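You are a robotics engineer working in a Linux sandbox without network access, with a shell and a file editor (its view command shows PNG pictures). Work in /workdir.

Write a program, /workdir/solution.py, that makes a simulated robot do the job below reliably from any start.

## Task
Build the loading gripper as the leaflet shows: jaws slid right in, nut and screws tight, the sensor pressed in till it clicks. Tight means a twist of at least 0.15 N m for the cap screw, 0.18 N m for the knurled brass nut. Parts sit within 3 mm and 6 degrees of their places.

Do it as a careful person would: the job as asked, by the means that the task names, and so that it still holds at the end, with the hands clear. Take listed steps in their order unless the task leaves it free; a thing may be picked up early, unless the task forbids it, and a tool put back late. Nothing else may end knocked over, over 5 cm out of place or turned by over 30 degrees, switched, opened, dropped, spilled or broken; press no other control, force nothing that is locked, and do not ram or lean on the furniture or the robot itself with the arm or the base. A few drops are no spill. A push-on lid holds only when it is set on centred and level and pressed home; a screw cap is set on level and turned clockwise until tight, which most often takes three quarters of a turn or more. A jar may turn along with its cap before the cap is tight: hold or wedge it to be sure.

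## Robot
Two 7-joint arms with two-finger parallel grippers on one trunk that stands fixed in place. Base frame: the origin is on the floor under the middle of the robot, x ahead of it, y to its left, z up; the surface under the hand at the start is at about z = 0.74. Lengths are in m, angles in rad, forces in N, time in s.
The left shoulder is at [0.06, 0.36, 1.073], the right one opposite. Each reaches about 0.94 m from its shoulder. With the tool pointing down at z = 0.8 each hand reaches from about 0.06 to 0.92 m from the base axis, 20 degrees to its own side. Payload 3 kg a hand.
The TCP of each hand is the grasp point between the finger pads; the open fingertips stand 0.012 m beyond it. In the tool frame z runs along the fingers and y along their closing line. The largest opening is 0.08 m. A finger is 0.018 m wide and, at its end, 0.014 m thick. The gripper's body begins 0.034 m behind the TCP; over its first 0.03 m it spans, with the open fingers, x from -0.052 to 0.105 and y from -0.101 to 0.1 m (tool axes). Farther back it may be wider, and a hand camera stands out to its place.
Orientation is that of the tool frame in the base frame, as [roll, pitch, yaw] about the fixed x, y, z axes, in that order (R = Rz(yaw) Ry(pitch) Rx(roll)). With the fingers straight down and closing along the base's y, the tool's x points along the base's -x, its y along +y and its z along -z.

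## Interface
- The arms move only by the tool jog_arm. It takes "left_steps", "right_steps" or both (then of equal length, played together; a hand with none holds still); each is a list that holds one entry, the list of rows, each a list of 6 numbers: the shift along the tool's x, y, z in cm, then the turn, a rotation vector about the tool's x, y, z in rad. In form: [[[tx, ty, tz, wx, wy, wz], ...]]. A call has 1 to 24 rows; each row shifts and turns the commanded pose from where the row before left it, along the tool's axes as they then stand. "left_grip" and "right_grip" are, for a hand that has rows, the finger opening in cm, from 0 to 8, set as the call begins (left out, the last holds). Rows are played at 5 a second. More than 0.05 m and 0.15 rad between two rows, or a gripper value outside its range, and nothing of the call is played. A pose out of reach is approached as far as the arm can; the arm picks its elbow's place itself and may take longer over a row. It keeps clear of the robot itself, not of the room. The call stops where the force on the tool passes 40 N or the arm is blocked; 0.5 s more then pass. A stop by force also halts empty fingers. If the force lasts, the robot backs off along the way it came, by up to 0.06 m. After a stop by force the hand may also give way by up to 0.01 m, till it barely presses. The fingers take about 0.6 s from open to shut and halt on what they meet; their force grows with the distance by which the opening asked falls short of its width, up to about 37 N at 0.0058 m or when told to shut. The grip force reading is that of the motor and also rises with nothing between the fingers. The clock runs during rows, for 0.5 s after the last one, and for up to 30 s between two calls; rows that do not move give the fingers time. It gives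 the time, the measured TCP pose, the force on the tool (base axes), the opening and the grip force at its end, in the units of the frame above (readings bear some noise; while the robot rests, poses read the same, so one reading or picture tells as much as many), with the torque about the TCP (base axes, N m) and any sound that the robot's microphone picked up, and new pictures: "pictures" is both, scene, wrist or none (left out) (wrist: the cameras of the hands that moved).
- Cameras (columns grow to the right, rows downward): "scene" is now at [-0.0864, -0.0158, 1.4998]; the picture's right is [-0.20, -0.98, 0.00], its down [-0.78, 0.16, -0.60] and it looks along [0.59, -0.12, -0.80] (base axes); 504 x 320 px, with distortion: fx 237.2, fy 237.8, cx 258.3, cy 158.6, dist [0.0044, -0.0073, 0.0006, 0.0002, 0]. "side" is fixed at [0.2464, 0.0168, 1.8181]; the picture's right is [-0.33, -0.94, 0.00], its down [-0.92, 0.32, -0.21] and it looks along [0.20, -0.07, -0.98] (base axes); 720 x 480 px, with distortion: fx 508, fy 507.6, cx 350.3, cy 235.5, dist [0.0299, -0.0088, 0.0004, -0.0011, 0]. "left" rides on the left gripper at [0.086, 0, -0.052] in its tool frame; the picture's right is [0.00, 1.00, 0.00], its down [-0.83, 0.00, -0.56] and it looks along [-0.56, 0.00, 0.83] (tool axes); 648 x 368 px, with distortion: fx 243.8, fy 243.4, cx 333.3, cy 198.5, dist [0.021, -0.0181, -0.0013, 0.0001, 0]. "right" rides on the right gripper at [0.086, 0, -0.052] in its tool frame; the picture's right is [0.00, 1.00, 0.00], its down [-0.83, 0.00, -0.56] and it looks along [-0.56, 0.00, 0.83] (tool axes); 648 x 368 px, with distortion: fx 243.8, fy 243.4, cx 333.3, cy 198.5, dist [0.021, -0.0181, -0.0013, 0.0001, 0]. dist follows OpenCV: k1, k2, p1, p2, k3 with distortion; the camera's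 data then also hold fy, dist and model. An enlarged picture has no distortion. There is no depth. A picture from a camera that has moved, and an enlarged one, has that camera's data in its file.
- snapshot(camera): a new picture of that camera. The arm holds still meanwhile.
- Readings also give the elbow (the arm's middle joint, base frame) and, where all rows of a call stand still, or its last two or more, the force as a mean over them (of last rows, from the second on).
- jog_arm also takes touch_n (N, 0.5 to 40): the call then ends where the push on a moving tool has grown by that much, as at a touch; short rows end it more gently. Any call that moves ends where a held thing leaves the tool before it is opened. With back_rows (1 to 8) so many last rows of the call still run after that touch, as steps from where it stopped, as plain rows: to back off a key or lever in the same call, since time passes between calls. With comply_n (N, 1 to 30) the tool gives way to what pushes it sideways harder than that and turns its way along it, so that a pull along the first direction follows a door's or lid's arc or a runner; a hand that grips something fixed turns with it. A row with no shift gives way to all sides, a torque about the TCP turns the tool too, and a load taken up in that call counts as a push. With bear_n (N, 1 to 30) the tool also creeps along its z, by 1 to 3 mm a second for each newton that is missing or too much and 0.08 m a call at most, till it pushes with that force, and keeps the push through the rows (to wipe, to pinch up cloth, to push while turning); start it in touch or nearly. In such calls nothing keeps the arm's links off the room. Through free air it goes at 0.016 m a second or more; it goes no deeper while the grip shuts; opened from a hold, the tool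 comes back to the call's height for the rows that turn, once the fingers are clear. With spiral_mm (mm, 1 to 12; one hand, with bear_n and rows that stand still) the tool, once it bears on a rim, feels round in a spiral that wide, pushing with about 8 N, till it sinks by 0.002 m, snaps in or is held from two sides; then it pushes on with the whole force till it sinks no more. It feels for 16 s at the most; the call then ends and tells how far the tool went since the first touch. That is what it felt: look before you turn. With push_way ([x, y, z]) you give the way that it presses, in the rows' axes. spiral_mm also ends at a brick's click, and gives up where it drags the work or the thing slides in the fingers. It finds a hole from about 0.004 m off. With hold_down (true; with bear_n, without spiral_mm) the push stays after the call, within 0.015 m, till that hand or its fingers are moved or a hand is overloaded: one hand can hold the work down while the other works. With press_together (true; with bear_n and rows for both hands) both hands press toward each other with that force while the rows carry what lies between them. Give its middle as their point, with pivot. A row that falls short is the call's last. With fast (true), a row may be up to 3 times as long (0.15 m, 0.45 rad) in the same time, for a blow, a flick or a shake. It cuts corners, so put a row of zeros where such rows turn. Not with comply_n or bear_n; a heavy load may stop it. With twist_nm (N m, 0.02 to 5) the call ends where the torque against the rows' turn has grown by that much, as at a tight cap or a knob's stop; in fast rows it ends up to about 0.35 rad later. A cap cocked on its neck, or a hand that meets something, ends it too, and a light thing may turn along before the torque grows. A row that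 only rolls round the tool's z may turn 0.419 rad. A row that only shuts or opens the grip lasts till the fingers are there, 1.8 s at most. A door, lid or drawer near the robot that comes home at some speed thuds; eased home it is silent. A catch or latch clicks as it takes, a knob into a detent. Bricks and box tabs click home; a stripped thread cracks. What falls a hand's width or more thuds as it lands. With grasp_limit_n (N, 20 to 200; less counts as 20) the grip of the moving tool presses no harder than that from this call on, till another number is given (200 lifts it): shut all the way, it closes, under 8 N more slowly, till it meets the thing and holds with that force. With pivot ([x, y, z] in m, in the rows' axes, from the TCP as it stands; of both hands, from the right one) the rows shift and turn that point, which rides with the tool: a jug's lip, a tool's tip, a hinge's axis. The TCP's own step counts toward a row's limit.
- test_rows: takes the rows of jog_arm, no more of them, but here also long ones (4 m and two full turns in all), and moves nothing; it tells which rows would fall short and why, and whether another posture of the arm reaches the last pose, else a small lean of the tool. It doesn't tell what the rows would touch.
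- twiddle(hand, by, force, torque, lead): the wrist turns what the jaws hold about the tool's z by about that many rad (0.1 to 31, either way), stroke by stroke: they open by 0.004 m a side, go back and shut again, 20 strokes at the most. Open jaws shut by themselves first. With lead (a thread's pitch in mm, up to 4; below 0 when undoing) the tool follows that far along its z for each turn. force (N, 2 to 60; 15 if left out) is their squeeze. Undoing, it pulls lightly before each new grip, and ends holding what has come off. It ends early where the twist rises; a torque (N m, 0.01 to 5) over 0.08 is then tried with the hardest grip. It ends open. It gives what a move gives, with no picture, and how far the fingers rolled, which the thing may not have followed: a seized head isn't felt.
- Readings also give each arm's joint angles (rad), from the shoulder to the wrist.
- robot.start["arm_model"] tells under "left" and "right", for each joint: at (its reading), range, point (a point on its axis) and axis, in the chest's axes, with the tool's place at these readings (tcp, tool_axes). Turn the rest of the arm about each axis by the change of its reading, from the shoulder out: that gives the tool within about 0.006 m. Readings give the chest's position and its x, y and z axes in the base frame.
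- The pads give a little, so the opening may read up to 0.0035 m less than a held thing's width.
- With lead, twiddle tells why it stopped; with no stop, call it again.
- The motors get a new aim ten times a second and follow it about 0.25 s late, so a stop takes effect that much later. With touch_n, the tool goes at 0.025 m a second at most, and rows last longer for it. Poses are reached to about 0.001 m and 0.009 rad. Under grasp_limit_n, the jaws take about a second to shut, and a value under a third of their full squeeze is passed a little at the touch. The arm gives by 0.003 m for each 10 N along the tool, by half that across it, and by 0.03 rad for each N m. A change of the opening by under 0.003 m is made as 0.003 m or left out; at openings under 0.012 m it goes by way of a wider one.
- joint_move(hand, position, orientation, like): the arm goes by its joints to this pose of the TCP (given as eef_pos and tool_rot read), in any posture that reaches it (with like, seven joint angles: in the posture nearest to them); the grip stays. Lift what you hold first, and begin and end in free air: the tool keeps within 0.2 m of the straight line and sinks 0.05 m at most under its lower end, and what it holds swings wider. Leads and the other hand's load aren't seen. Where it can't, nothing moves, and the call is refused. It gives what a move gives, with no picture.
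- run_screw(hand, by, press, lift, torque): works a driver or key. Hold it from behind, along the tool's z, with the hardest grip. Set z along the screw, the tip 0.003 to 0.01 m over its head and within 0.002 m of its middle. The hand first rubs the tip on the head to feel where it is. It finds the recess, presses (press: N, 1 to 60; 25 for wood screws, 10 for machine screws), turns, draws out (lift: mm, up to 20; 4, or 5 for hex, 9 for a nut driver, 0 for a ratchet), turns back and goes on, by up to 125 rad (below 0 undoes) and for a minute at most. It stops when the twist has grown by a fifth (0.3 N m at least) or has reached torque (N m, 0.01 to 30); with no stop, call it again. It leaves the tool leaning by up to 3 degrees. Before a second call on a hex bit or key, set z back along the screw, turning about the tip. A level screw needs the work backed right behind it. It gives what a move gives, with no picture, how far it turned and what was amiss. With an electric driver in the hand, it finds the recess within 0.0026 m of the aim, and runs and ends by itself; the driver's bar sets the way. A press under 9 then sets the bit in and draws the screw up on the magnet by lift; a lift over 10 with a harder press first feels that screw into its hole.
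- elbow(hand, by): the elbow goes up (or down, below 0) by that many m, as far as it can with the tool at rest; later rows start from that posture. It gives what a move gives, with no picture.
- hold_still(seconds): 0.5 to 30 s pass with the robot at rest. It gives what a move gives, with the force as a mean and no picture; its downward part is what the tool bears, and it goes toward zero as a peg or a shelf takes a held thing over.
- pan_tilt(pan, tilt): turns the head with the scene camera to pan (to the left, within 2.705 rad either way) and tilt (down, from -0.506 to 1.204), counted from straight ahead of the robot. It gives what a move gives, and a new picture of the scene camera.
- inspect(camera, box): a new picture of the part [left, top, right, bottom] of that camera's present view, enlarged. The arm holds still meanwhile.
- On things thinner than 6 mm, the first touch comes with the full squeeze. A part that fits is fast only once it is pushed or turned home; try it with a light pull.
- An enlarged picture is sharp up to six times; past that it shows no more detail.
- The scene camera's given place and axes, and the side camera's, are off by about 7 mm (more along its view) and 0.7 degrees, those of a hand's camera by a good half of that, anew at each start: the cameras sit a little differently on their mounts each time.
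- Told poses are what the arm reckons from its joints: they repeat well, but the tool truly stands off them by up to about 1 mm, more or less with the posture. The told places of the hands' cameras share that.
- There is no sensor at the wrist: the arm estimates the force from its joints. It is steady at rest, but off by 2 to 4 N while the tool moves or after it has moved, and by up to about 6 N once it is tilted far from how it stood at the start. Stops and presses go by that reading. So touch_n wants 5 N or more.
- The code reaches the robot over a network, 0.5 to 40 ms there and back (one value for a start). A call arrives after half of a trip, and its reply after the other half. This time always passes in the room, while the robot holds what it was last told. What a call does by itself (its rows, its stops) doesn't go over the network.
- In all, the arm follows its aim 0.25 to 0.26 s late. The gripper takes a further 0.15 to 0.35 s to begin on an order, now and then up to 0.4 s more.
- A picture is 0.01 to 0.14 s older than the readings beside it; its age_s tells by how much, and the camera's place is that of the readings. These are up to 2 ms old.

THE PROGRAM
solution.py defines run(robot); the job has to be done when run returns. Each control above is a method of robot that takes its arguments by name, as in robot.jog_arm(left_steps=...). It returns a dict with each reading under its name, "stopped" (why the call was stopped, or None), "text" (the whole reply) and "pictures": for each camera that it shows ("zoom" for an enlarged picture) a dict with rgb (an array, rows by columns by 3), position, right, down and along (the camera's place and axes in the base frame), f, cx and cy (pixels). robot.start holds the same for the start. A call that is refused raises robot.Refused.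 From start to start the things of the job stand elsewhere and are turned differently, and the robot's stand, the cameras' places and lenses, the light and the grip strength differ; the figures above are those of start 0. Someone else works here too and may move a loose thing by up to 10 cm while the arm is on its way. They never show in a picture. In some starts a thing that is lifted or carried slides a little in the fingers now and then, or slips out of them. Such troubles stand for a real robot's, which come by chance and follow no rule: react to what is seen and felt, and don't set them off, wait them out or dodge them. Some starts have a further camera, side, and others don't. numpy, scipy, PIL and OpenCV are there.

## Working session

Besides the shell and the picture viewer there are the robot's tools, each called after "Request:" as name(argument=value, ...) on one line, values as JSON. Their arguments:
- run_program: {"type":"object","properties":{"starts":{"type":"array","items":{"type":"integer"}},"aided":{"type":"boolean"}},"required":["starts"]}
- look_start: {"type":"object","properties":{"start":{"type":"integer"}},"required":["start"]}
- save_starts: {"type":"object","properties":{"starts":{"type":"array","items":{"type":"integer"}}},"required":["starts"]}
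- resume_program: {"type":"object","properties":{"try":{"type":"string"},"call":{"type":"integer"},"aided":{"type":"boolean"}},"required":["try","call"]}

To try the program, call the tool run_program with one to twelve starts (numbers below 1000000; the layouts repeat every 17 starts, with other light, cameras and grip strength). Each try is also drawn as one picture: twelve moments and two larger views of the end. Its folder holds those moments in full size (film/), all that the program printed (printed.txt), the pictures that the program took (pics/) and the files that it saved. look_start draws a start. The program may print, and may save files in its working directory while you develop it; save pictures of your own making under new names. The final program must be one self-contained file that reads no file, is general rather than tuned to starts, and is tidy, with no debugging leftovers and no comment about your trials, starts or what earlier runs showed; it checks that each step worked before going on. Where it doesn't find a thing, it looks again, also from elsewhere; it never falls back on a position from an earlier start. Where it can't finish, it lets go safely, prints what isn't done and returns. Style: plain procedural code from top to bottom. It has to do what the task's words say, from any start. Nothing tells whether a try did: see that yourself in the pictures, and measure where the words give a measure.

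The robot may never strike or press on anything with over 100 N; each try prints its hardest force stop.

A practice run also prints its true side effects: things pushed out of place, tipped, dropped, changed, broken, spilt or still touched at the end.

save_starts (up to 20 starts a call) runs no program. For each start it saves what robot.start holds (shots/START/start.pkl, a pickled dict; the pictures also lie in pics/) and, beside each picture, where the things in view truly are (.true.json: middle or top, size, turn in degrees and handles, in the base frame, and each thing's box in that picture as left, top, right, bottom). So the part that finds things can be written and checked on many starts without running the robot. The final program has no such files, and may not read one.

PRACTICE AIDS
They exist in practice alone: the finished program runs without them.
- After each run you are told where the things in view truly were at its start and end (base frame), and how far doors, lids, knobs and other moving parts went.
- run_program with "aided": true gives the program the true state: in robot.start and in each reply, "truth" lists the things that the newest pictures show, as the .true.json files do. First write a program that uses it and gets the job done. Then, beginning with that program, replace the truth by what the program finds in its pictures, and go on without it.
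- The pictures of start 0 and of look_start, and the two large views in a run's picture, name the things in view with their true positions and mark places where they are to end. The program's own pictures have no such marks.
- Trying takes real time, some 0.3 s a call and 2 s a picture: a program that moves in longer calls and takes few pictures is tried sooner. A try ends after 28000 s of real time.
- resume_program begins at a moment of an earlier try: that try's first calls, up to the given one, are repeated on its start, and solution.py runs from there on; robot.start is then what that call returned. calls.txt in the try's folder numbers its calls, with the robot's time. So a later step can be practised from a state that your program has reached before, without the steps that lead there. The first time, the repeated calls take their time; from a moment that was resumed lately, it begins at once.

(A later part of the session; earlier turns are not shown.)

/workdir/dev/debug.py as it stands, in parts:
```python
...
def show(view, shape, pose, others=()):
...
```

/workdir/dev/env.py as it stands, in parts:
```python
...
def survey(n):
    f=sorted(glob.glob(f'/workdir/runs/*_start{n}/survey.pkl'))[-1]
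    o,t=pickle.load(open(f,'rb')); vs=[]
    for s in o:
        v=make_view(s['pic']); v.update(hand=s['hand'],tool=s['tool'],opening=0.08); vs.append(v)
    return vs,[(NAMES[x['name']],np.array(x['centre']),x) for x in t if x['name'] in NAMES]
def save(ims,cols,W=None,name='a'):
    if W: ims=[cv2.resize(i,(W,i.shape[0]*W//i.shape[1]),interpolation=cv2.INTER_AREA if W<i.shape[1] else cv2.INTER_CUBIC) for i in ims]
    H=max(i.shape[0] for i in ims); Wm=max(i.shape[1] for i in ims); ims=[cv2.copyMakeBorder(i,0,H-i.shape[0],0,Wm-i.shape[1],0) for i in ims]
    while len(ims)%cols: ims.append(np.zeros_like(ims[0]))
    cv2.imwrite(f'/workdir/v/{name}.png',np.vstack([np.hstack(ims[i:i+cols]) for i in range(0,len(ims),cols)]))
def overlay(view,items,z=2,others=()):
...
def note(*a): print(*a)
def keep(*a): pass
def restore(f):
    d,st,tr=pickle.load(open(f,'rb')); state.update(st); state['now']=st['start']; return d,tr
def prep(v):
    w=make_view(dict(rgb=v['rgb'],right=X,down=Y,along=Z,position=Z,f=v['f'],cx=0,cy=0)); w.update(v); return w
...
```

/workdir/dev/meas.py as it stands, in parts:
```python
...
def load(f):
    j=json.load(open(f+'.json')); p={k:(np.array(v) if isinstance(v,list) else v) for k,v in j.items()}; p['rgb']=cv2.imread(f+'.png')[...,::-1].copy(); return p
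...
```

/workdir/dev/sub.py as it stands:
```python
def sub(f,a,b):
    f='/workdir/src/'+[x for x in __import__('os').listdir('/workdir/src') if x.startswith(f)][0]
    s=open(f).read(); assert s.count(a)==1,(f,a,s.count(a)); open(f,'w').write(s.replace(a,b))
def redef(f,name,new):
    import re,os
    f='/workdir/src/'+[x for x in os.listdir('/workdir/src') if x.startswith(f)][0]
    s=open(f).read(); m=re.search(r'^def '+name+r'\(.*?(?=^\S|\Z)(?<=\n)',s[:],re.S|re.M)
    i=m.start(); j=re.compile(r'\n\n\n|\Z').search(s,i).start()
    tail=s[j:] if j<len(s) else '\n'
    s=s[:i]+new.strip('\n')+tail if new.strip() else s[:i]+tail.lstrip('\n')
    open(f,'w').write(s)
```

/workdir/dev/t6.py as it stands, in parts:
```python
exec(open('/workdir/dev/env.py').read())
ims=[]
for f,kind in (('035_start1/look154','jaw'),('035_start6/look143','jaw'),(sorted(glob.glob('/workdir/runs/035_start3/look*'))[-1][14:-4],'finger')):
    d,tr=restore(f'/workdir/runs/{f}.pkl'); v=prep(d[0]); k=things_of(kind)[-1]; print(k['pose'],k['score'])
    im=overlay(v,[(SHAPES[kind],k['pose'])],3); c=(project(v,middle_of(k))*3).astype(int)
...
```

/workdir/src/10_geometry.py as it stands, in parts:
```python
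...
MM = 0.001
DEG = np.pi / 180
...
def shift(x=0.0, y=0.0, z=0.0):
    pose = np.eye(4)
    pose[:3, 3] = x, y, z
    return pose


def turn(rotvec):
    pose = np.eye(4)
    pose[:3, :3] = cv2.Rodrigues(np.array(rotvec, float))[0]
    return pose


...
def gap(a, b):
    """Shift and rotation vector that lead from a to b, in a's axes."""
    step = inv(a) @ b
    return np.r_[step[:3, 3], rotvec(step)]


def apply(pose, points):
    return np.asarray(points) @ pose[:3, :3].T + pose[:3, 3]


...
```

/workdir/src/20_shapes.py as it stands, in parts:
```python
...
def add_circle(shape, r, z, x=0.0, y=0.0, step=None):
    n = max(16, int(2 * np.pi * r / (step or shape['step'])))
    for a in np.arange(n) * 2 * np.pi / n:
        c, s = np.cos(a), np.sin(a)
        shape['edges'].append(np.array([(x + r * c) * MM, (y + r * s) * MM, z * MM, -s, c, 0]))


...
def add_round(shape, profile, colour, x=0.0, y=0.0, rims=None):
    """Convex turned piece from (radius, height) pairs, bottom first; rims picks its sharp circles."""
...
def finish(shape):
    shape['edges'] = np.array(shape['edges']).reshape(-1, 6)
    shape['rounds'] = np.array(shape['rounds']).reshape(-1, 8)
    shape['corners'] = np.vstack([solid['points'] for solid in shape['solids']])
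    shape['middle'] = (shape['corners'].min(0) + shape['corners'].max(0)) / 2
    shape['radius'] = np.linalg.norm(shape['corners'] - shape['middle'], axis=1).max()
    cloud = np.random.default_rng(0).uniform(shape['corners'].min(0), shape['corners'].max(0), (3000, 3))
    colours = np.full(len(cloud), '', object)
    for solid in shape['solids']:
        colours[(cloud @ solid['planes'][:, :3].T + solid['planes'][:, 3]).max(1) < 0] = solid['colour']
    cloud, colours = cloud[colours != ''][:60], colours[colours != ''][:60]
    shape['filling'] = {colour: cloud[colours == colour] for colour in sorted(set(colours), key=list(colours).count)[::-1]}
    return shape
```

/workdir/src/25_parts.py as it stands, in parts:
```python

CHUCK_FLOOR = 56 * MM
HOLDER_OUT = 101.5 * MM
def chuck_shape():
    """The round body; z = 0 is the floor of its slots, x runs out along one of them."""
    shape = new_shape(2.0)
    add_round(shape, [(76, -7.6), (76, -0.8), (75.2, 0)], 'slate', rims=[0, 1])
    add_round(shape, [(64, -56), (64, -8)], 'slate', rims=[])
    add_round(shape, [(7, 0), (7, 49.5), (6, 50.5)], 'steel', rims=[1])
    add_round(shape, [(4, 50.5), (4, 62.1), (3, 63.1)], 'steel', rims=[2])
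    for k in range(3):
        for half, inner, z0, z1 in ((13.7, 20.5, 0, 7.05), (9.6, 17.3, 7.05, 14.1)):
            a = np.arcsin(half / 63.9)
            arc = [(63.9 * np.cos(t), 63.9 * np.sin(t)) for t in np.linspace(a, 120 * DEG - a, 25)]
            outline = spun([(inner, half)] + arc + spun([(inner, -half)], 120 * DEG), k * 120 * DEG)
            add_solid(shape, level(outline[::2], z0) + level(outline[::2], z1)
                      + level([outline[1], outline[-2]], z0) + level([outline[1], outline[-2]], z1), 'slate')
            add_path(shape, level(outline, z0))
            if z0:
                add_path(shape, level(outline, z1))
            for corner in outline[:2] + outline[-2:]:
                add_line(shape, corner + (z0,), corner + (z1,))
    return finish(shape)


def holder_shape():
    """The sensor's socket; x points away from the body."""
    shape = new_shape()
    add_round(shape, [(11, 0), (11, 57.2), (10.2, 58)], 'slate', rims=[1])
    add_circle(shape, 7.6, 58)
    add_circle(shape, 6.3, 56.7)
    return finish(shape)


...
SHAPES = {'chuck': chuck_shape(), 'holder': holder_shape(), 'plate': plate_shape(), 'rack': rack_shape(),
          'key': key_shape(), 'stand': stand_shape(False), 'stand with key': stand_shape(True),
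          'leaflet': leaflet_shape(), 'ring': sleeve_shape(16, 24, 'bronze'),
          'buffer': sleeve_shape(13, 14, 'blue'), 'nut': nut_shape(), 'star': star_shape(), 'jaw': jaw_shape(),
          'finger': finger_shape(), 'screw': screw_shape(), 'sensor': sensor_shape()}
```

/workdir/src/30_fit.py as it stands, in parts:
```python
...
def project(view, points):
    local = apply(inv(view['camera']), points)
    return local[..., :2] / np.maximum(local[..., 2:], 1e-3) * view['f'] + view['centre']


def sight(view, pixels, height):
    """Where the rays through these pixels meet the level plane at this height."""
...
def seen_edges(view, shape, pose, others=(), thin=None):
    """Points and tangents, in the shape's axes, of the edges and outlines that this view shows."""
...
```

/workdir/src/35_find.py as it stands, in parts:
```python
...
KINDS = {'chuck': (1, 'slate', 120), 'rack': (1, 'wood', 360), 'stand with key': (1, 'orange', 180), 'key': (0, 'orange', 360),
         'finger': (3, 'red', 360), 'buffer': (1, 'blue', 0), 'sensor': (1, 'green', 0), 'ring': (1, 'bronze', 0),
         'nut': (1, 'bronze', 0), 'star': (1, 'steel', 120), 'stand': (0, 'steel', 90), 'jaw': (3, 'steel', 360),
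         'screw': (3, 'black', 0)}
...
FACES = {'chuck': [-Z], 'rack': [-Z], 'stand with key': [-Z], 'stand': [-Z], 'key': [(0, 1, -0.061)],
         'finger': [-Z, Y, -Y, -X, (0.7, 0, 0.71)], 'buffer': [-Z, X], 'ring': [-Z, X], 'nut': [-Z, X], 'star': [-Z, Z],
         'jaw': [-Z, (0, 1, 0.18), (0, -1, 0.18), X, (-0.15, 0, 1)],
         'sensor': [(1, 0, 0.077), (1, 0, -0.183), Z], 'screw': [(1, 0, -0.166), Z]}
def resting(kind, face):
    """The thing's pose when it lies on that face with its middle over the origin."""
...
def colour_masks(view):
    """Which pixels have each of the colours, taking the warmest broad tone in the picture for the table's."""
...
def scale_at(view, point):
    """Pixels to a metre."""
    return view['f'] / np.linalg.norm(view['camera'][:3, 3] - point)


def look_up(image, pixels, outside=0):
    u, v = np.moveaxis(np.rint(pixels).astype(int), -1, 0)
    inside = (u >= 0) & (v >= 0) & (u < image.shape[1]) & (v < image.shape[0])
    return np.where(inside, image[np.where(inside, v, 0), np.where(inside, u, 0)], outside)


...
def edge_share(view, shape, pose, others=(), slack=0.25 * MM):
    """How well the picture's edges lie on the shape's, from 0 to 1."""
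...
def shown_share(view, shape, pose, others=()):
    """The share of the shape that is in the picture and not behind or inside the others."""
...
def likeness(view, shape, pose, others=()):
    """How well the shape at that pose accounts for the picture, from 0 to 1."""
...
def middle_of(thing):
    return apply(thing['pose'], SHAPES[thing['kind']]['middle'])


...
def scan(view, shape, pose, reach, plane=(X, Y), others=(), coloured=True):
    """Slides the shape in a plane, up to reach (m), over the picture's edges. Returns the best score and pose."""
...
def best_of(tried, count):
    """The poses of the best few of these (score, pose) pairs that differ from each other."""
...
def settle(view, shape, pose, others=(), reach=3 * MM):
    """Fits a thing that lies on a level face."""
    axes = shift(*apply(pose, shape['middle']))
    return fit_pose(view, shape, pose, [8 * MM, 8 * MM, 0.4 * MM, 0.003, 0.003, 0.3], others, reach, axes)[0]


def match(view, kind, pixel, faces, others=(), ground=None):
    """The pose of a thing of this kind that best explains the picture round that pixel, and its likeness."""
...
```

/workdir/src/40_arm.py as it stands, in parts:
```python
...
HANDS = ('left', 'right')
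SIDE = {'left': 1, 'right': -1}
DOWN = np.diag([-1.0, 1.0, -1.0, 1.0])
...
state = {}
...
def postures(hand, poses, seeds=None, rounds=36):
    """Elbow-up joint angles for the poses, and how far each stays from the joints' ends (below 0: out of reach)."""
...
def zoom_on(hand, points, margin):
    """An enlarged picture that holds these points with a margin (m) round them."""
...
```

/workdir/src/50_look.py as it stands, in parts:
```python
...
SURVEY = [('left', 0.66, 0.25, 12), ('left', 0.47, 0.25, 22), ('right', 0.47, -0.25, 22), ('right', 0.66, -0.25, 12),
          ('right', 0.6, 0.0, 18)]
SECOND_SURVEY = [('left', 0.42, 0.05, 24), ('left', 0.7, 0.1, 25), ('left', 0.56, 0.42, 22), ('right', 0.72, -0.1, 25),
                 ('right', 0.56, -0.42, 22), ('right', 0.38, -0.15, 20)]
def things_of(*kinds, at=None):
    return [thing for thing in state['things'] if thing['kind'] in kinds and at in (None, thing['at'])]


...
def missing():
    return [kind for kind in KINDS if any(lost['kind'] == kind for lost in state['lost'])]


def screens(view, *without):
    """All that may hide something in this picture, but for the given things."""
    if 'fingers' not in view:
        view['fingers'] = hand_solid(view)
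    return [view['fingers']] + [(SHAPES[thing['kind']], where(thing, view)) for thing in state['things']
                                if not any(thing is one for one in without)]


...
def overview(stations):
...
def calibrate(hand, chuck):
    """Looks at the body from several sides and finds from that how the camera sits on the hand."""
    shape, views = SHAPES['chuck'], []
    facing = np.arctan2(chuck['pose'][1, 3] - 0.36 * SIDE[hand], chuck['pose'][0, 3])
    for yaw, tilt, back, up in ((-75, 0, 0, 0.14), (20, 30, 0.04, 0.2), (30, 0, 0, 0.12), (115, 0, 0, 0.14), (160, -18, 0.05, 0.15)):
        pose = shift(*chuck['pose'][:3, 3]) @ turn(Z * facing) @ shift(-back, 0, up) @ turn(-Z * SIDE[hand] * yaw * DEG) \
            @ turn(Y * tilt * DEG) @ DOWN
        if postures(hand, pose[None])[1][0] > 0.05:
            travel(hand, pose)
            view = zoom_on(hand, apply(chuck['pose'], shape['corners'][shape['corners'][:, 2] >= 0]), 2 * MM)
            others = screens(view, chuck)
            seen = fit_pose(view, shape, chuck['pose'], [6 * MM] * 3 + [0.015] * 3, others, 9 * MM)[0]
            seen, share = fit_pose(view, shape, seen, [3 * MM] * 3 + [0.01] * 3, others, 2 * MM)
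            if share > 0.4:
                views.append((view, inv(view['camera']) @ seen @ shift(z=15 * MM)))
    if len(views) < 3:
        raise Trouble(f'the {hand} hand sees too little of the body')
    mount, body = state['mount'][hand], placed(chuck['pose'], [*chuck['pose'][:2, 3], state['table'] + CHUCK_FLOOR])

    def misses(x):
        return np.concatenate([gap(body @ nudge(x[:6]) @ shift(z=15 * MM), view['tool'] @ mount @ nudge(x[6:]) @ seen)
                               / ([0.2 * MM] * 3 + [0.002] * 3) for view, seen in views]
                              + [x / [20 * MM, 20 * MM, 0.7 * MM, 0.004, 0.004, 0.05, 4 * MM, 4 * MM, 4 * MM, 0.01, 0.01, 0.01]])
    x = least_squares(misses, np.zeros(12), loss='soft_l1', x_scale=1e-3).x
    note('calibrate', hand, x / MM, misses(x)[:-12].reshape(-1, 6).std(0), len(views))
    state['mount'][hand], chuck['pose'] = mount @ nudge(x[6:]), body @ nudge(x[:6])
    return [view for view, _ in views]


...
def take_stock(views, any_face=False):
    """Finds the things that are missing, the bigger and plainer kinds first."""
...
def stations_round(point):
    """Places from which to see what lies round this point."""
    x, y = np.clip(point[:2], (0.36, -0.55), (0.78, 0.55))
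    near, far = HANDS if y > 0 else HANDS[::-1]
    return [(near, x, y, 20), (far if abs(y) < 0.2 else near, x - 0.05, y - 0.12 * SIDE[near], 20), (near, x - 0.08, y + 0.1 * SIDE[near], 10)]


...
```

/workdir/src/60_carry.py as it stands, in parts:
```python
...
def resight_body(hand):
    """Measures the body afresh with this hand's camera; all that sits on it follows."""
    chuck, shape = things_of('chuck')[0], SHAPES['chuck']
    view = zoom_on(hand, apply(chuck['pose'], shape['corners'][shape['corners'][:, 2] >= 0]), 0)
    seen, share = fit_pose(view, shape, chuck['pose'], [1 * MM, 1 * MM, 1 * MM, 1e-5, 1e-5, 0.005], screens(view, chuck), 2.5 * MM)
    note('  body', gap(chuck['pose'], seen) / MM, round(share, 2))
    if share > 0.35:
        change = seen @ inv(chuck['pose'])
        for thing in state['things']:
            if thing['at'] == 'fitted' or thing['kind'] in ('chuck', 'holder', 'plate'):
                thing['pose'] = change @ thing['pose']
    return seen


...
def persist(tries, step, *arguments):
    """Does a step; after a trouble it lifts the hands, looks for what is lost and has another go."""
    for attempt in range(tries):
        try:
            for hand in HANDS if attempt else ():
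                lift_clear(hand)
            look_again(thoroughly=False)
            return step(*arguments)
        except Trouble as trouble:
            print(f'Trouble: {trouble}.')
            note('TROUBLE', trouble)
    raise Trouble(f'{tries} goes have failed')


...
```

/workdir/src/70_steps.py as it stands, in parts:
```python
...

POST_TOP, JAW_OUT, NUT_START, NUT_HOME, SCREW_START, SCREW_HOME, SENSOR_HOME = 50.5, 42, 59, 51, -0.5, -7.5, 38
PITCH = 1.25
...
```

View /workdir/v/a.png

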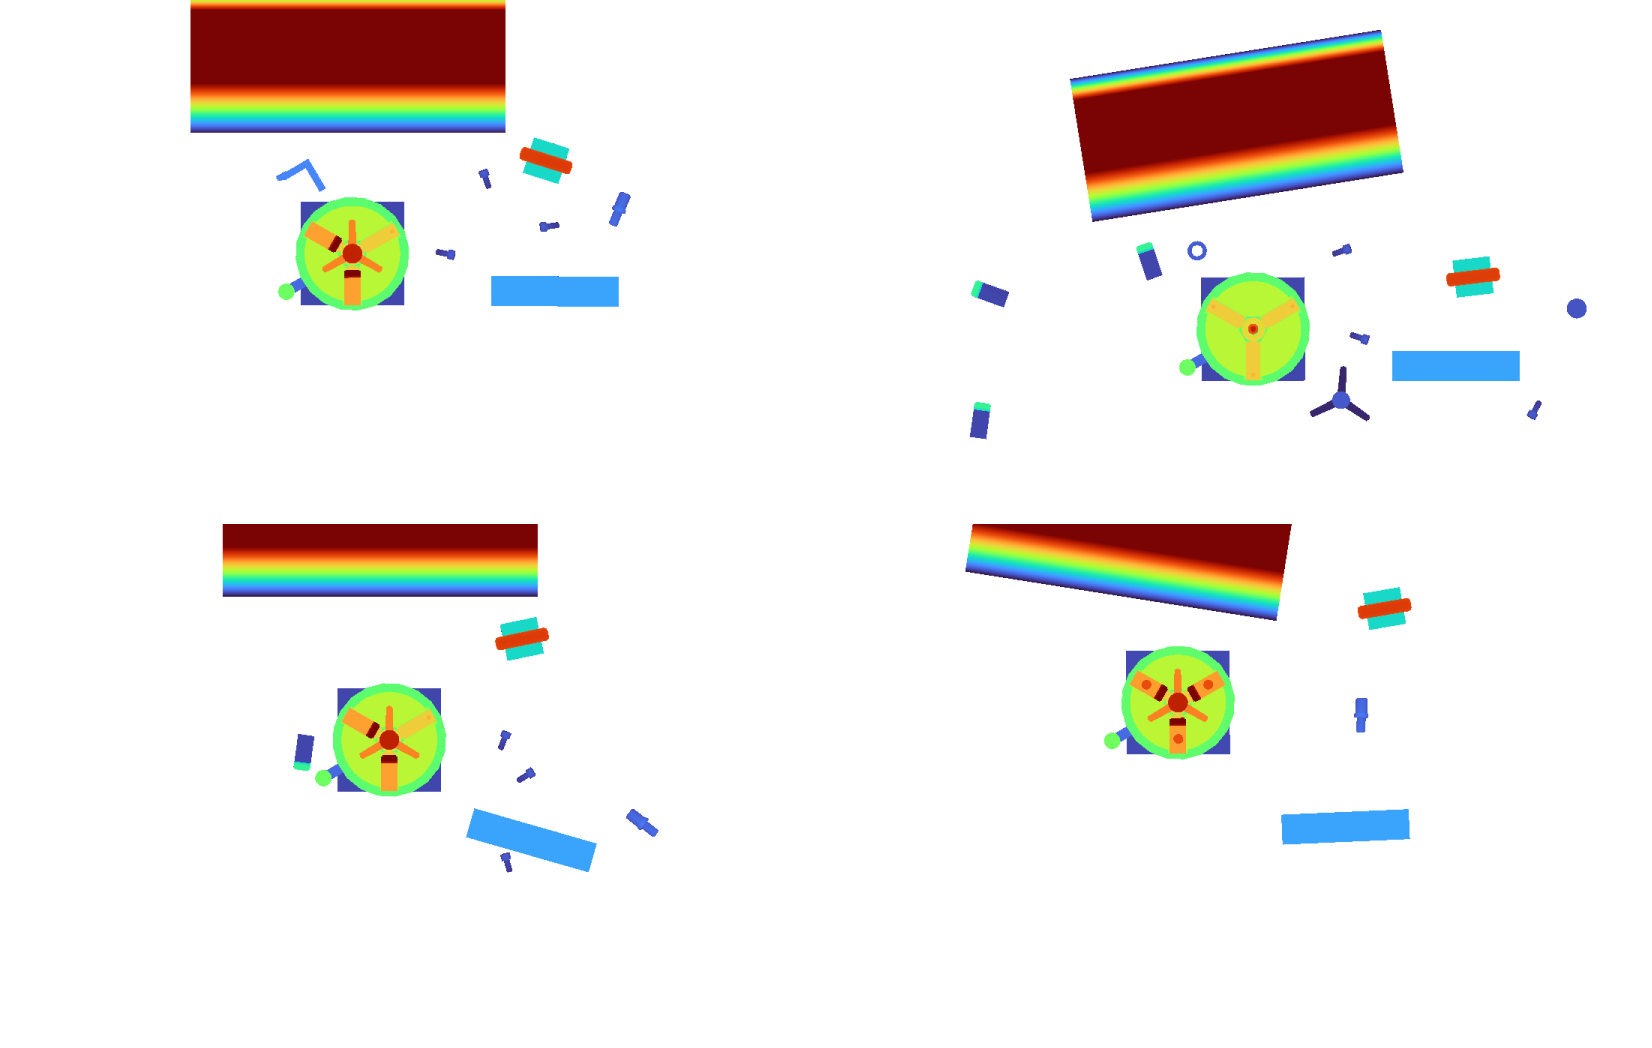

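```bash
cd /workdir && cat > dev/t7.py <<'E'
exec(open('/workdir/dev/env.py').read())
ims=[]
for f,kind in (('035_start1/look154','jaw'),('035_start6/look143','jaw'),('035_start3/look345','finger')):
    d,tr=restore(f'/workdir/runs/{f}.pkl'); v=prep(d[0]); k=things_of(kind)[-1]; px=project(v,middle_of(k)); state['things']=[t for t in state['things'] if t is not k]
    print(f,k['score'],scale_at(v,middle_of(k))*MM)
    for face in FACES[kind]:
        t0=time.time(); s,p=match(v,kind,px,[face],screens(v))
        print('  ',face,round(s,2),round(edge_share(v,SHAPES[kind],p,screens(v)),2),apply(p,SHAPES[kind]['middle']),round(time.time()-t0,1))
        im=overlay(v,[(SHAPES[kind],p)],4); c=(px*4).astype(int); im=cv2.copyMakeBorder(im,140,140,140,140,0); ims.append(im[c[1]:c[1]+280,c[0]:c[0]+280])
save(ims,5)
E
python3 dev/t7.py
```

```text
035_start1/look154 0.8966742154952986 0.8872865859817889
   [-0. -0. -1.] 0.61 0.61 [ 0.364 -0.042  0.757] 0.3
   (0, 1, 0.18) 0.8 0.8 [ 0.363 -0.042  0.751] 0.2
   (0, -1, 0.18) 0.74 0.74 [ 0.363 -0.042  0.751] 0.3
   [1. 0. 0.] 0.45 0.49 [ 0.348 -0.037  0.766] 0.2
   (-0.15, 0, 1) 0.9 0.9 [ 0.363 -0.043  0.754] 0.2
035_start6/look143 0.8634788390111454 0.8859641691815624
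   [-0. -0. -1.] 0.5 0.53 [0.399 0.025 0.757] 0.3
   (0, 1, 0.18) 0.82 0.82 [0.395 0.025 0.751] 0.2
   (0, -1, 0.18) 0.76 0.79 [0.399 0.026 0.751] 0.2
   [1. 0. 0.] 0.5 0.54 [0.411 0.03  0.766] 0.2
   (-0.15, 0, 1) 0.86 0.86 [0.397 0.024 0.754] 0.2
035_start3/look345 0.6916982828489778 0.8457555287622301
   [-0. -0. -1.] 0.37 0.37 [0.714 0.136 0.765] 0.3
   [0. 1. 0.] 0.62 0.62 [0.704 0.145 0.751] 0.3
   [-0. -1. -0.] 0.69 0.69 [0.705 0.149 0.751] 0.2
   [-1. -0. -0.] 0.43 0.44 [0.715 0.134 0.764] 0.3
   (0.7, 0, 0.71) 0.4 0.4 [0.719 0.149 0.746] 0.2
```

View /workdir/v/a.png

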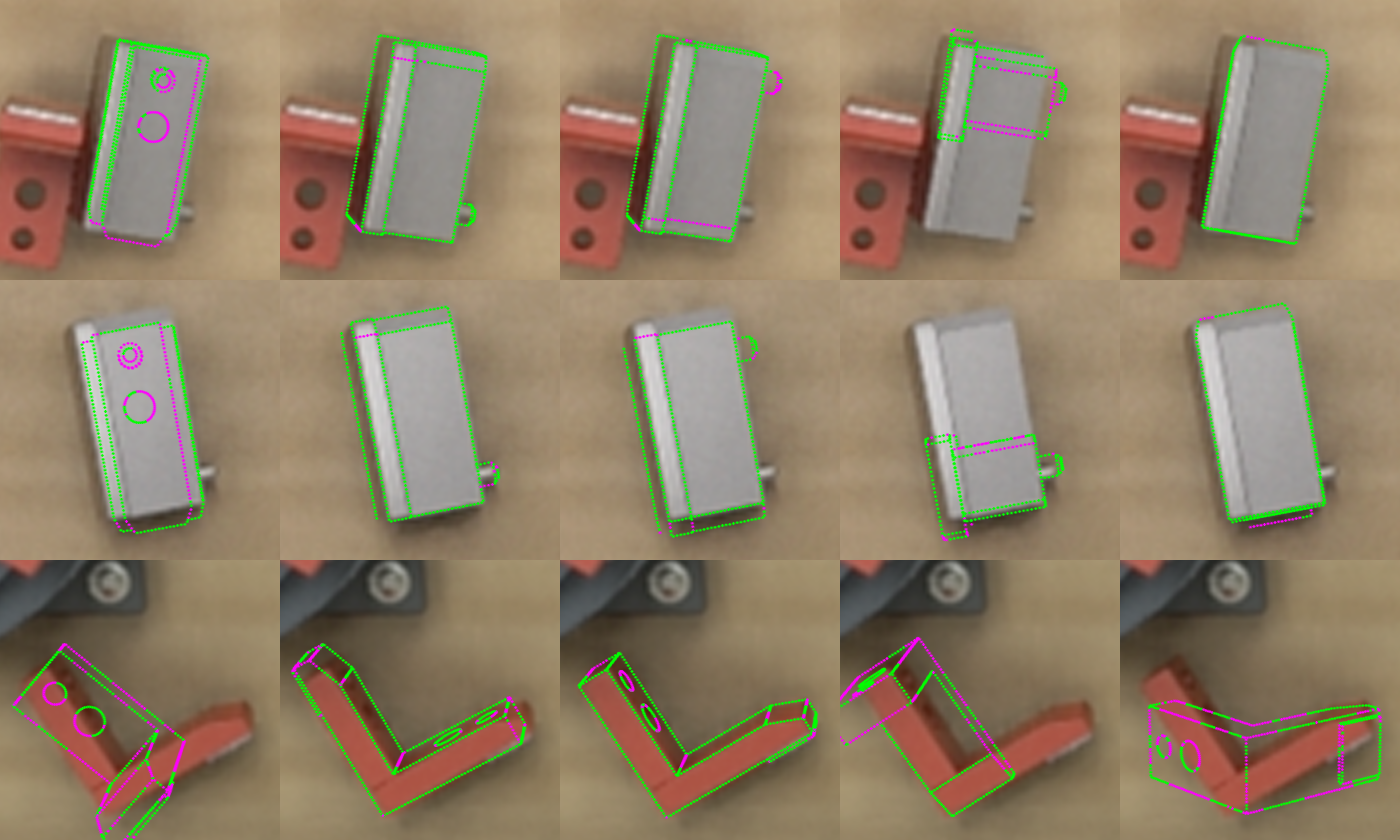

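Request:
save_starts(starts=[25,42])

```text
shots/25: start.pkl, pics/000_scene.true.json, pics/000_right.true.json, pics/000_left.true.json, pics/000_side.true.json
shots/42: start.pkl, pics/000_scene.true.json, pics/000_right.true.json, pics/000_left.true.json, pics/000_side.true.json
```

```bash
cd /workdir && python3 - <<'E'
import json,glob
for n in list(range(17))+[25,42]:
    T={}
    for f in glob.glob(f'shots/{n}/pics/*true.json'):
        for t in json.load(open(f))['things']: T[(t['name'],tuple(t['centre']))]=t
    if n==0: print({k[0] for k in T})
    g=lambda s:[(t['centre'][:2],t['yaw']) for (k,_),t in T.items() if s in k]
    print(n,'stand',g('stand'),'rack',g('rack'),'nut',g('nut'),g('body')+g('chuck'))
E
```

```text
{'bronze ring', 'blue buffer', 'knurled brass nut', 'gripper finger', 'cap screw', 'green sensor', 'screw rack', 'pusher star', 'base jaw', 'cross-handled hex key'}
0 stand [] rack [([0.51, -0.34], -90.0)] nut [([0.442, -0.463], 117.0)] []
1 stand [] rack [([0.46, -0.29], -90.0)] nut [([0.352, -0.259], 121.0)] []
2 stand [] rack [([0.46, -0.29], -90.0)] nut [([0.405, -0.391], 74.0)] []
3 stand [] rack [([0.56, -0.19], -90.0)] nut [([0.498, -0.29], -168.0)] []
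4 stand [] rack [([0.51, -0.34], -90.0)] nut [([0.508, -0.484], -153.0)] []
5 stand [([0.579, -0.313], -83.0)] rack [] nut [([0.295, -0.232], 130.0)] []
6 stand [] rack [([0.51, -0.24], -90.0)] nut [([0.412, -0.247], 2.0)] []
7 stand [] rack [([0.527, -0.159], -106.0)] nut [([0.489, -0.336], 8.0)] []
8 stand [] rack [([0.544, -0.143], -88.0)] nut [([0.645, -0.371], -25.0)] []
9 stand [] rack [([0.56, -0.34], -90.0)] nut [([0.497, -0.514], -154.0)] []
10 stand [] rack [([0.479, -0.182], -79.0)] nut [([0.364, -0.178], -123.0)] []
11 stand [([0.594, -0.295], -55.0)] rack [] nut [([0.358, -0.355], 75.0)] []
12 stand [([0.677, -0.276], -91.0)] rack [] nut [([0.44, -0.189], 155.0)] []
13 stand [([0.67, -0.096], -54.0)] rack [] nut [([0.416, -0.194], 44.0)] []
14 stand [] rack [([0.56, -0.19], -90.0)] nut [([0.459, -0.197], 48.0)] []
15 stand [([0.659, -0.22], -75.0)] rack [] nut [([0.396, -0.284], -59.0)] []
16 stand [([0.639, -0.154], -114.0)] rack [] nut [([0.482, -0.391], 89.0)] []
25 stand [] rack [([0.544, -0.143], -88.0)] nut [([0.645, -0.371], -25.0)] []
42 stand [] rack [([0.544, -0.143], -88.0)] nut [([0.645, -0.371], -25.0)] []
```

```bash
cd /workdir && python3 - <<'E'
import json,glob,numpy as np
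ch={0:(0.56,-0.07)}
for n in list(range(17)):
    T={}
    for f in glob.glob(f'shots/{n}/pics/*true.json'):
        for t in json.load(open(f))['things']: T[(t['name'],tuple(t['centre']))]=t
    g=lambda s:[(t['centre'][:2],t['yaw']) for (k,_),t in T.items() if s in k]
    k=np.array(g('hex key')[0][0]) if g('hex key') else np.zeros(2)
    print(n,'key',g('hex key'),'dR %.3f dL %.3f'%(np.linalg.norm(k-[.06,-.36]),np.linalg.norm(k-[.06,.36])),len(T), [x.split('/')[1] for x in glob.glob(f'runs/*_start{n}/finding_the_parts.pkl')][-1:])
E
python3 - <<'E'
exec(open('/workdir/dev/env.py').read())
restore('runs/035_start8/screw2.pkl')
for h in HANDS:
  for z in (0.76,0.86,0.95,1.0):
    d=np.arange(0.7,0.9,0.005); P=np.array([shift(0.06+x*np.cos(.5),SIDE[h]*(0.36-x*np.sin(.5)),z)@DOWN for x in d]); j,m=postures(h,P); print(h,z,d[m>0.06].max(),d[m>0].max())
print(state['start']['arm_model']['right']['range'])
E
```

```text
0 key [([0.652, -0.345], -83.0)] dR 0.592 dL 0.921 16 []
1 key [([0.579, -0.168], -83.0)] dR 0.553 dL 0.740 16 ['035_start1']
2 key [([0.633, -0.251], -115.0)] dR 0.583 dL 0.838 16 ['035_start2']
3 key [([0.735, -0.178], -107.0)] dR 0.699 dL 0.863 16 ['035_start3']
4 key [([0.605, -0.249], -67.0)] dR 0.556 dL 0.817 16 ['035_start4']
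5 key [([0.579, -0.313], -83.0)] dR 0.521 dL 0.850 16 ['035_start5']
6 key [([0.685, -0.189], -98.0)] dR 0.648 dL 0.832 16 ['035_start6']
7 key [([0.796, -0.147], -79.0)] dR 0.766 dL 0.894 16 ['035_start7']
8 key [([0.836, -0.196], -81.0)] dR 0.793 dL 0.955 16 ['035_start8']
9 key [([0.629, -0.372], -83.0)] dR 0.569 dL 0.927 16 []
10 key [([0.638, -0.225], -80.0)] dR 0.594 dL 0.822 16 []
11 key [([0.594, -0.295], -55.0)] dR 0.538 dL 0.845 16 []
12 key [([0.677, -0.276], -91.0)] dR 0.623 dL 0.886 16 []
13 key [([0.67, -0.096], -54.0)] dR 0.665 dL 0.762 16 []
14 key [([0.712, -0.098], -57.0)] dR 0.703 dL 0.797 16 []
15 key [([0.659, -0.22], -75.0)] dR 0.615 dL 0.834 16 []
16 key [([0.639, -0.154], -114.0)] dR 0.615 dL 0.774 16 []
left 0.76 0.795 0.795
left 0.86 0.8 0.805
left 0.95 0.795 0.8
left 1.0 0.79 0.79
right 0.76 0.795 0.795
right 0.86 0.8 0.805
right 0.95 0.795 0.8
right 1.0 0.79 0.79
[[-2.86234, 2.86234], [-1.72788, 1.72788], [-2.86234, 2.86234], [0.10472, 3.03687], [-2.86234, 2.86234], [-0.57596, 3.12414], [-3.64774, 2.07694]]
```

```bash
cd /workdir && grep -hE "base holder|pressed|fitted sensor|  screw \[|press " runs/035_start[24]/log.txt | sed 's/  */ /g' | cut -c1-200 | tail -32; grep -h "  body" runs/035_start[24]/log.txt | sed 's/  */ /g' | awk '{print $4,$5,$6,$7}' | head -12
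```

```text
[881 c534] screw [ 0.141 -0.061 -0.056 0.187 0.396 -0. ] 0.93
[922 c554] screw [ 0.091 -0.219 -3.087 0.476 0.305 0. ] 0.94
[961 c574] screw [ 0.278 -0.218 -6.978 0.378 0.282 -0. ] 0.94
[980 c587] screw [ 0.308 -0.189 -7.105 0.299 0.468 -0. ] 0.94
[986 c597] screw [-0.39 0.26 -0.934 -0.123 -0.519 -0. ] 0.83
[1034 c619] screw [-0.248 0.323 -3.979 -0.001 -0.244 -0. ] 0.93
[1075 c638] screw [-0.332 0.277 -7.033 -0.087 -0.389 0. ] 0.96
[1090 c650] screw [-0.358 0.251 -7.189 -0.245 -0.433 0. ] 0.89
[1095 c661] screw [ 0.239 0.089 -0.143 -0.356 0.361 0. ] 0.95
[1137 c681] screw [ 0.427 0.042 -3.737 -0.566 0.537 0. ] 0.95
[1179 c701] screw [ 0.454 0.272 -7.066 -0.426 0.399 0. ] 0.94
[1195 c714] screw [ 0.494 0.235 -7.009 -0.461 0.622 0. ] 0.94
[1235 c745] base holder [ 0.577 -0.058 0.108 -2.426 -0.987 -0.022] 0.8
[1246 c756] fitted sensor [ 0.335 -0.992 -0.042 -3.385 -1.878 0. ] 0.9
[1259 c762] press [459.8 68.8 836.3] -90 lean 0.2 F [-3.5 0.3 6.1] T [-0.32 -0.02 0.11] w 0.0 0.4 ['stops so far: 1, the hardest at 40 N', 'stopped in row 9 (right hand): the force on the tool passed 
[1259 c762] pressed [-0.375 -1.471 -0.72 3.599 -0.034 -6.579]
[1262 c767] fitted sensor [-0.189 0.585 0.392 2.683 -0.97 -0. ] 0.93
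[743 c474] screw [-0.265 -0.524 -0.484 0.812 -0.001 -0. ] 0.95
[784 c496] screw [-0.242 -0.435 -4.721 0.946 0.11 -0. ] 0.95
[834 c522] screw [-0.224 -0.692 -7.091 0.898 -0.049 0. ] 0.93
[839 c531] screw [-0.313 -0.134 -0.864 -0.043 -0.343 0. ] 0.85
[879 c552] screw [-0.399 -0.131 -3.717 0.013 -0.506 -0. ] 0.95
[920 c574] screw [-0.27 -0.304 -7.107 0.349 -0.305 -0. ] 0.95
[936 c586] screw [-0.343 -0.364 -7.178 0.311 -0.447 -0. ] 0.94
[940 c597] screw [ 0.078 0.149 -0.267 -0.426 0.113 0. ] 0.95
[980 c618] screw [ 0.084 0.226 -3.817 -0.834 0.308 0. ] 0.95
[1030 c644] screw [ 0.074 0.424 -7.217 -0.666 0.132 -0. ] 0.94
[1109 c699] base holder [ 0.289 0.361 0.179 -0.111 0.222 0.005] 0.75
[1121 c711] fitted sensor [-0.1 0.199 0.284 0.939 2.06 0. ] 0.95
[1135 c718] press [509.9 18.1 836.6] -90 lean 0.4 F [1.2 1.1 1.9] T [-0.05 0.05 0.04] w 0.0092 2.4 ['stops so far: 1, the hardest at 42 N', 'stopped in row 8 (right hand): the force on the tool passed
[1135 c718] pressed [ 0.511 -2.441 -1.19 5.593 -3.993 0.742]
[1138 c723] fitted sensor [ 0.058 -0.364 0.59 -1.387 -2.311 0. ] 0.95
[ 0.158 0.06 0.043
[ 0.133 0.132 -0.143
[-0.291 -0.284 -0.025 -0.
[-0.248 -0.252 -0.146 -0.
[ 0.35 0.085 0.431
[ 0.252 0.302 -0.243
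[-0.289 0.014 -0.124 -0.
[-0.195 -0.199 -0.04 0.
[ 0.443 0.186 0.014
[-0.115 -0.054 0.294 -0.
[-0.131 -0.055 -0.17 -0.
[-0.178 -0.045 0.072 0.
```

```bash
cd /workdir && cp -r src old/src_035 && python3 - <<'E'
exec(open('dev/sub.py').read())
# ---- heights
sub('25',"CHUCK_FLOOR = 56 * MM","CHUCK_FLOOR = 56.3 * MM")
sub('25',"""    add_round(shape, [(76, -7.6), (76, -0.8), (75.2, 0)], 'slate', rims=[0, 1])
    add_round(shape, [(64, -56), (64, -8)], 'slate', rims=[])
    add_round(shape, [(7, 0), (7, 49.5), (6, 50.5)], 'steel', rims=[1])
    add_round(shape, [(4, 50.5), (4, 62.1), (3, 63.1)], 'steel', rims=[2])""",
"""    add_round(shape, [(76, -8.4), (76, -1.6), (75.2, -0.8)], 'slate', rims=[0, 1])
    add_round(shape, [(64, -56), (64, -8.8)], 'slate', rims=[])
    add_round(shape, [(7, -0.8), (7, 48.7), (6, 49.7)], 'steel', rims=[1])
    add_round(shape, [(4, 49.7), (4, 61.3), (3, 62.3)], 'steel', rims=[2])""")
sub('25',"((13.7, 20.5, 0, 7.05), (9.6, 17.3, 7.05, 14.1))","((13.7, 20.5, -0.8, 6.25), (9.6, 17.3, 6.25, 13.3))")
sub('25',"            if z0:\n","            if z0 > 0:\n")
sub('25',"""[(11, 0), (11, 57.2), (10.2, 58)], 'slate', rims=[1])
    add_circle(shape, 7.6, 58)
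    add_circle(shape, 6.3, 56.7)""","""[(11, 0), (11, 56.9), (10.2, 57.7)], 'slate', rims=[1])
    add_circle(shape, 7.6, 57.7)
    add_circle(shape, 6.3, 56.4)""")
sub('70',"= 50.5, 42, 59, 51, -0.5, -7.5, 38","= 49.7, 42, 58.6, 51, -0.5, -7.5, 38")
sub('50',"shape['corners'][:, 2] >= 0]), 2 * MM)","shape['corners'][:, 2] > -1 * MM]), 2 * MM)")
sub('60',"shape['corners'][:, 2] >= 0]), 0)","shape['corners'][:, 2] > -1 * MM]), 0)")
sub('20',"""    cloud, colours = cloud[colours != ''][:60], colours[colours != ''][:60]
""","""    shape['cloud'] = cloud[colours != ''][:400]
    cloud, colours = shape['cloud'][:60], colours[colours != ''][:60]
""")
# ---- faces
redef('35','match','''
def match(view, kind, pixel, faces, others=()):
    """The likeness and pose of the thing of this kind that best explains the picture round that pixel."""
    shape, poses = SHAPES[kind], []
    for face in faces:
        rest, tried = resting(kind, face), []
        point = sight(view, pixel, state['table'] + apply(rest, shape['filling'].get(KINDS[kind][1], shape['corners']))[:, 2].mean())
        period = KINDS[kind][2] if abs(rest[2, 2]) > 0.999 else 360
        for yaw in np.arange(0, max(period, 1), min(15, 0.4 / shape['radius'])):
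            tried.append(scan(view, shape, shift(*point[:2], state['table']) @ turn(Z * yaw * DEG) @ rest, 0.8 * shape['radius']))
        poses += [settle(view, shape, settle(view, shape, pose, others, 4 * MM), others, 2 * MM) for pose in best_of(tried, 4)]
    scores = np.array([likeness(view, shape, pose, others) for pose in poses])
    if not len(scores):
        return 0.0, None
    # A face with few edges fits almost anything, so the one that explains more of them wins.
    evidence = (scores - 0.7 * scores.max()) * [len(seen_edges(view, shape, pose, others)[0]) for pose in poses]
    return scores[evidence.argmax()], poses[evidence.argmax()]
''')
sub('50',"""    x = least_squares(misses, np.zeros(12), loss='soft_l1', x_scale=1e-3).x
""","""    x = least_squares(misses, np.zeros(12), loss='soft_l1', x_scale=1e-3).x
    x = least_squares(misses, x, loss='cauchy', f_scale=2, x_scale=1e-3).x
""")
redef('50','look_again','''
def look_closer(hand, thing):
    """Makes sure in an enlarged picture on which of its faces a thing lies."""
    view = zoom_on(hand, middle_of(thing)[None], 1.8 * SHAPES[thing['kind']]['radius'])
    score, pose = match(view, thing['kind'], project(view, middle_of(thing)), FACES[thing['kind']], screens(view, thing))
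    if score > 0.45:
        note('closer', thing['kind'], gap(thing['pose'], pose) / MM, round(score, 2))
        show(view, SHAPES[thing['kind']], pose)
        thing['pose'] = pose


def look_again(thoroughly):
    """Looks for the lost things where they last were and, if asked, everywhere else."""
    stations = [station for lost in state['lost'] if lost['near'] is not None for station in stations_round(lost['near'])]
    for lost in state['lost']:
        lost['near'] = None
    for station in stations + (SECOND_SURVEY + SURVEY) * thoroughly:
        if state['lost']:
            views, known = overview([station]), len(state['things'])
            take_stock(views, any_face=True)
            keep(f'look{state["calls"]}', views)
            for thing in state['things'][known:]:
                if thing['at'] == 'table' and len(FACES[thing['kind']]) > 1:
                    look_closer(station[0], thing)
''')
E
cat > dev/t7b.py <<'E'
exec(open('/workdir/dev/env.py').read())
for f in sorted(glob.glob('/workdir/runs/03[2-9]*/look*.pkl')):
    d,tr=restore(f)
    if not d: continue
    v=prep(d[0]); all_=state['things']
    for k in all_:
        if k['at']!='table' or len(FACES.get(k['kind'],()))<2: continue
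        state['things']=[t for t in all_ if t is not k]; px=project(v,middle_of(k))
        if shown_share(v,SHAPES[k['kind']],k['pose'],screens(v))<0.9: continue
        s,p=match(v,k['kind'],px,FACES[k['kind']],screens(v))
        if p is None or np.linalg.norm(p[2,:3]-k['pose'][2,:3])>0.3 and k['kind'] not in('screw','sensor'): print(f[14:],k['kind'],round(s,2),k['pose'][2,:3],p if p is None else p[2,:3])
        else: print('.',end='')
E
time python3 dev/t7b.py
```

```text
...................................035_start5/look58.pkl nut 0.63 [-0.  0.  1.] [-1.  0. -0.]
.....035_start5/look61.pkl nut 0.46 [-0.  0.  1.] [-1. -0. -0.]
................035_start5/look72.pkl nut 0.5 [-0.  0.  1.] [-1.  0.  0.]
....035_start5/look75.pkl nut 0.6 [-0.  0.  1.] [-1. -0. -0.]
................
real	0m53.844s
user	0m53.849s
sys	0m0.163s
```

```bash
cd /workdir && cat > dev/t7.py <<'E'
exec(open('/workdir/dev/env.py').read())
ims=[]
for f,kind in (('035_start1/look154','jaw'),('035_start6/look143','jaw'),('035_start3/look345','finger'),('035_start5/look58','nut'),('035_start5/look75','nut')):
    d,tr=restore(f'/workdir/runs/{f}.pkl'); v=prep(d[0]); k=things_of(kind)[-1]; px=project(v,middle_of(k)); state['things']=[t for t in state['things'] if t is not k]
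    print(f,k['score'],shown_share(v,SHAPES[kind],k['pose'],screens(v)),missing())
    for face in FACES[kind]:
        s,p=match(v,kind,px,[face],screens(v)); print('   ',round(s,2),len(seen_edges(v,SHAPES[kind],p,screens(v))[0]),end='')
    s,p=match(v,kind,px,FACES[kind],screens(v)); print('->',s,p[2,:3])
    im=overlay(v,[(SHAPES[kind],p)],4); c=(px*4).astype(int); im=cv2.copyMakeBorder(im,140,140,140,140,0); ims.append(im[c[1]:c[1]+280,c[0]:c[0]+280])
(views,close),tr=restore('/workdir/runs/035_start5/survey.pkl')
save(ims,5); a=cv2.imread('v/a.png'); save([v['rgb'][...,::-1] for v in views[2:5]],3,466); b=cv2.imread('v/a.png'); save([a,b],1)
E
python3 dev/t7.py; grep -h "" shots/5/pics/000_side.true.json | python3 -c "
import json,sys
for t in json.load(sys.stdin)['things']: print(t['name'],t['centre'],t['size'],t['tilt'])" | grep -E "nut|sensor"
```

```text
035_start1/look154 0.8966742154952986 1.0 []
    0.61 504    0.8 347    0.74 349    0.45 281    0.9 246-> 0.896626350942661 [ 0.148 -0.    -0.989]
035_start6/look143 0.8634788390111454 1.0 []
    0.5 398    0.82 311    0.76 311    0.5 266    0.86 262-> 0.8633051720087126 [ 0.149 -0.    -0.989]
035_start3/look345 0.6916982828489778 1.0 []
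    0.37 546    0.62 506    0.69 528    0.43 457    0.4 512-> 0.691935976210663 [-0.001  1.     0.   ]
035_start5/look58 0.4687924136238232 1.0 ['sensor']
    0.44 108    0.63 150-> 0.6263800482114852 [-1.  0. -0.]
035_start5/look75 0.4687924136238232 1.0 ['sensor']
    0.42 128    0.6 167-> 0.6009780642953153 [-1. -0. -0.]
knurled brass nut [0.295, -0.232, 0.746] [0.027, 0.027, 0.012] 0
green sensor [0.527, -0.451, 0.749] [0.019, 0.019, 0.046] 94
```

View /workdir/v/a.png

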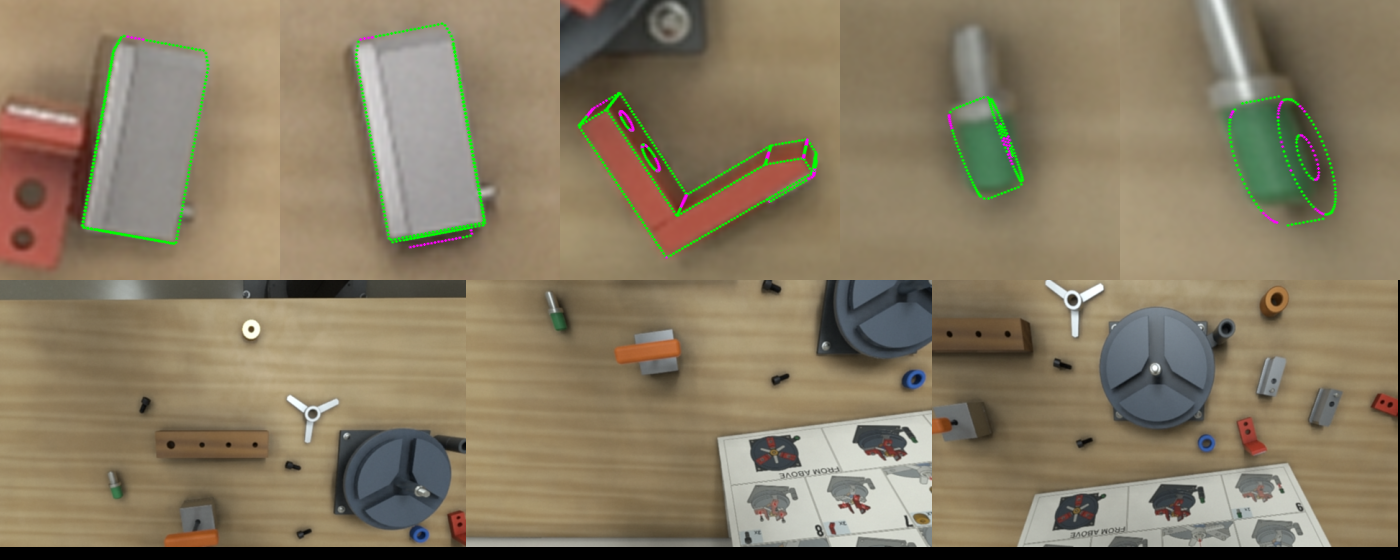

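```bash
cd /workdir && cat runs/03*/log.txt | grep " found " | sed 's/.*found //; s/\[.*\]//' | awk '{k=$1; s[k]=s[k]" "$NF} END{for(k in s) print k, s[k]}' | python3 -c "
import sys
for l in sys.stdin:
    a=l.split(); print(a[0],sorted(map(float,a[1:]))[:9])"
python3 - <<'E'
exec(open('/workdir/dev/env.py').read())
for n in range(1,9):
    (views,close),tr=restore(f'/workdir/runs/035_start{n}/survey.pkl')
    T={t['name']:t for f in glob.glob(f'shots/{n}/pics/*true.json') for t in json.load(open(f))['things']}
    for v in views:
        v=prep(v); m=colour_masks(v); c=np.array(T['knurled brass nut']['centre'])
        px=project(v,c+[(0.009*np.cos(a),0.009*np.sin(a),0.006) for a in range(12)])
        if (px>5).all() and (px<np.array(v['rgb'].shape[1::-1])-5).all():
            rgb=np.median(v['rgb'][px[:,1].astype(int),px[:,0].astype(int)],0); l=np.log(rgb+6); t=np.array([l[0]-l[1],l[2]-l[1],l[1]])-state['wood'][v['hand']]
            print(n,rgb,'hue',round(np.degrees(np.arctan2(t[1],t[0]))%360),'s',np.hypot(*t[:2]).round(2),'l',t[2].round(2),look_up(m['brass'],px).mean().round(2))
E
```

```text
star [0.86, 0.88, 0.89, 0.89, 0.89, 0.9, 0.9, 0.91]
1 [255.  253.5 165.5] hue 212 s 0.2 l 0.64 0.75
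2 [132.5  98.5  27.5] hue 278 s 0.82 l -0.24 1.0
3 [135.5 101.5  32. ] hue 279 s 0.78 l -0.23 1.0
3 [193.5 150.5  51. ] hue 277 s 0.75 l 0.11 1.0
4 [134. 102.  32.] hue 278 s 0.79 l -0.36 1.0
4 [112.   85.   25.5] hue 278 s 0.8 l -0.44 1.0
5 [255. 255. 241.] hue 119 s 0.24 l 0.62 0.0
6 [252. 221.  95.] hue 266 s 0.5 l 0.47 1.0
6 [202.5 162.5  53.5] hue 273 s 0.72 l 0.36 1.0
7 [147.  109.5  32. ] hue 278 s 0.81 l -0.2 1.0
8 [215.5 158.   50.5] hue 279 s 0.76 l -0.18 1.0Traceback (most recent call last):
  File "<string>", line 4, in <module>
    a=l.split(); print(a[0],sorted(map(float,a[1:]))[:9])
                            ~~~~~~^^^^^^^^^^^^^^^^^^
ValueError: could not convert string to float: 'moved'
```

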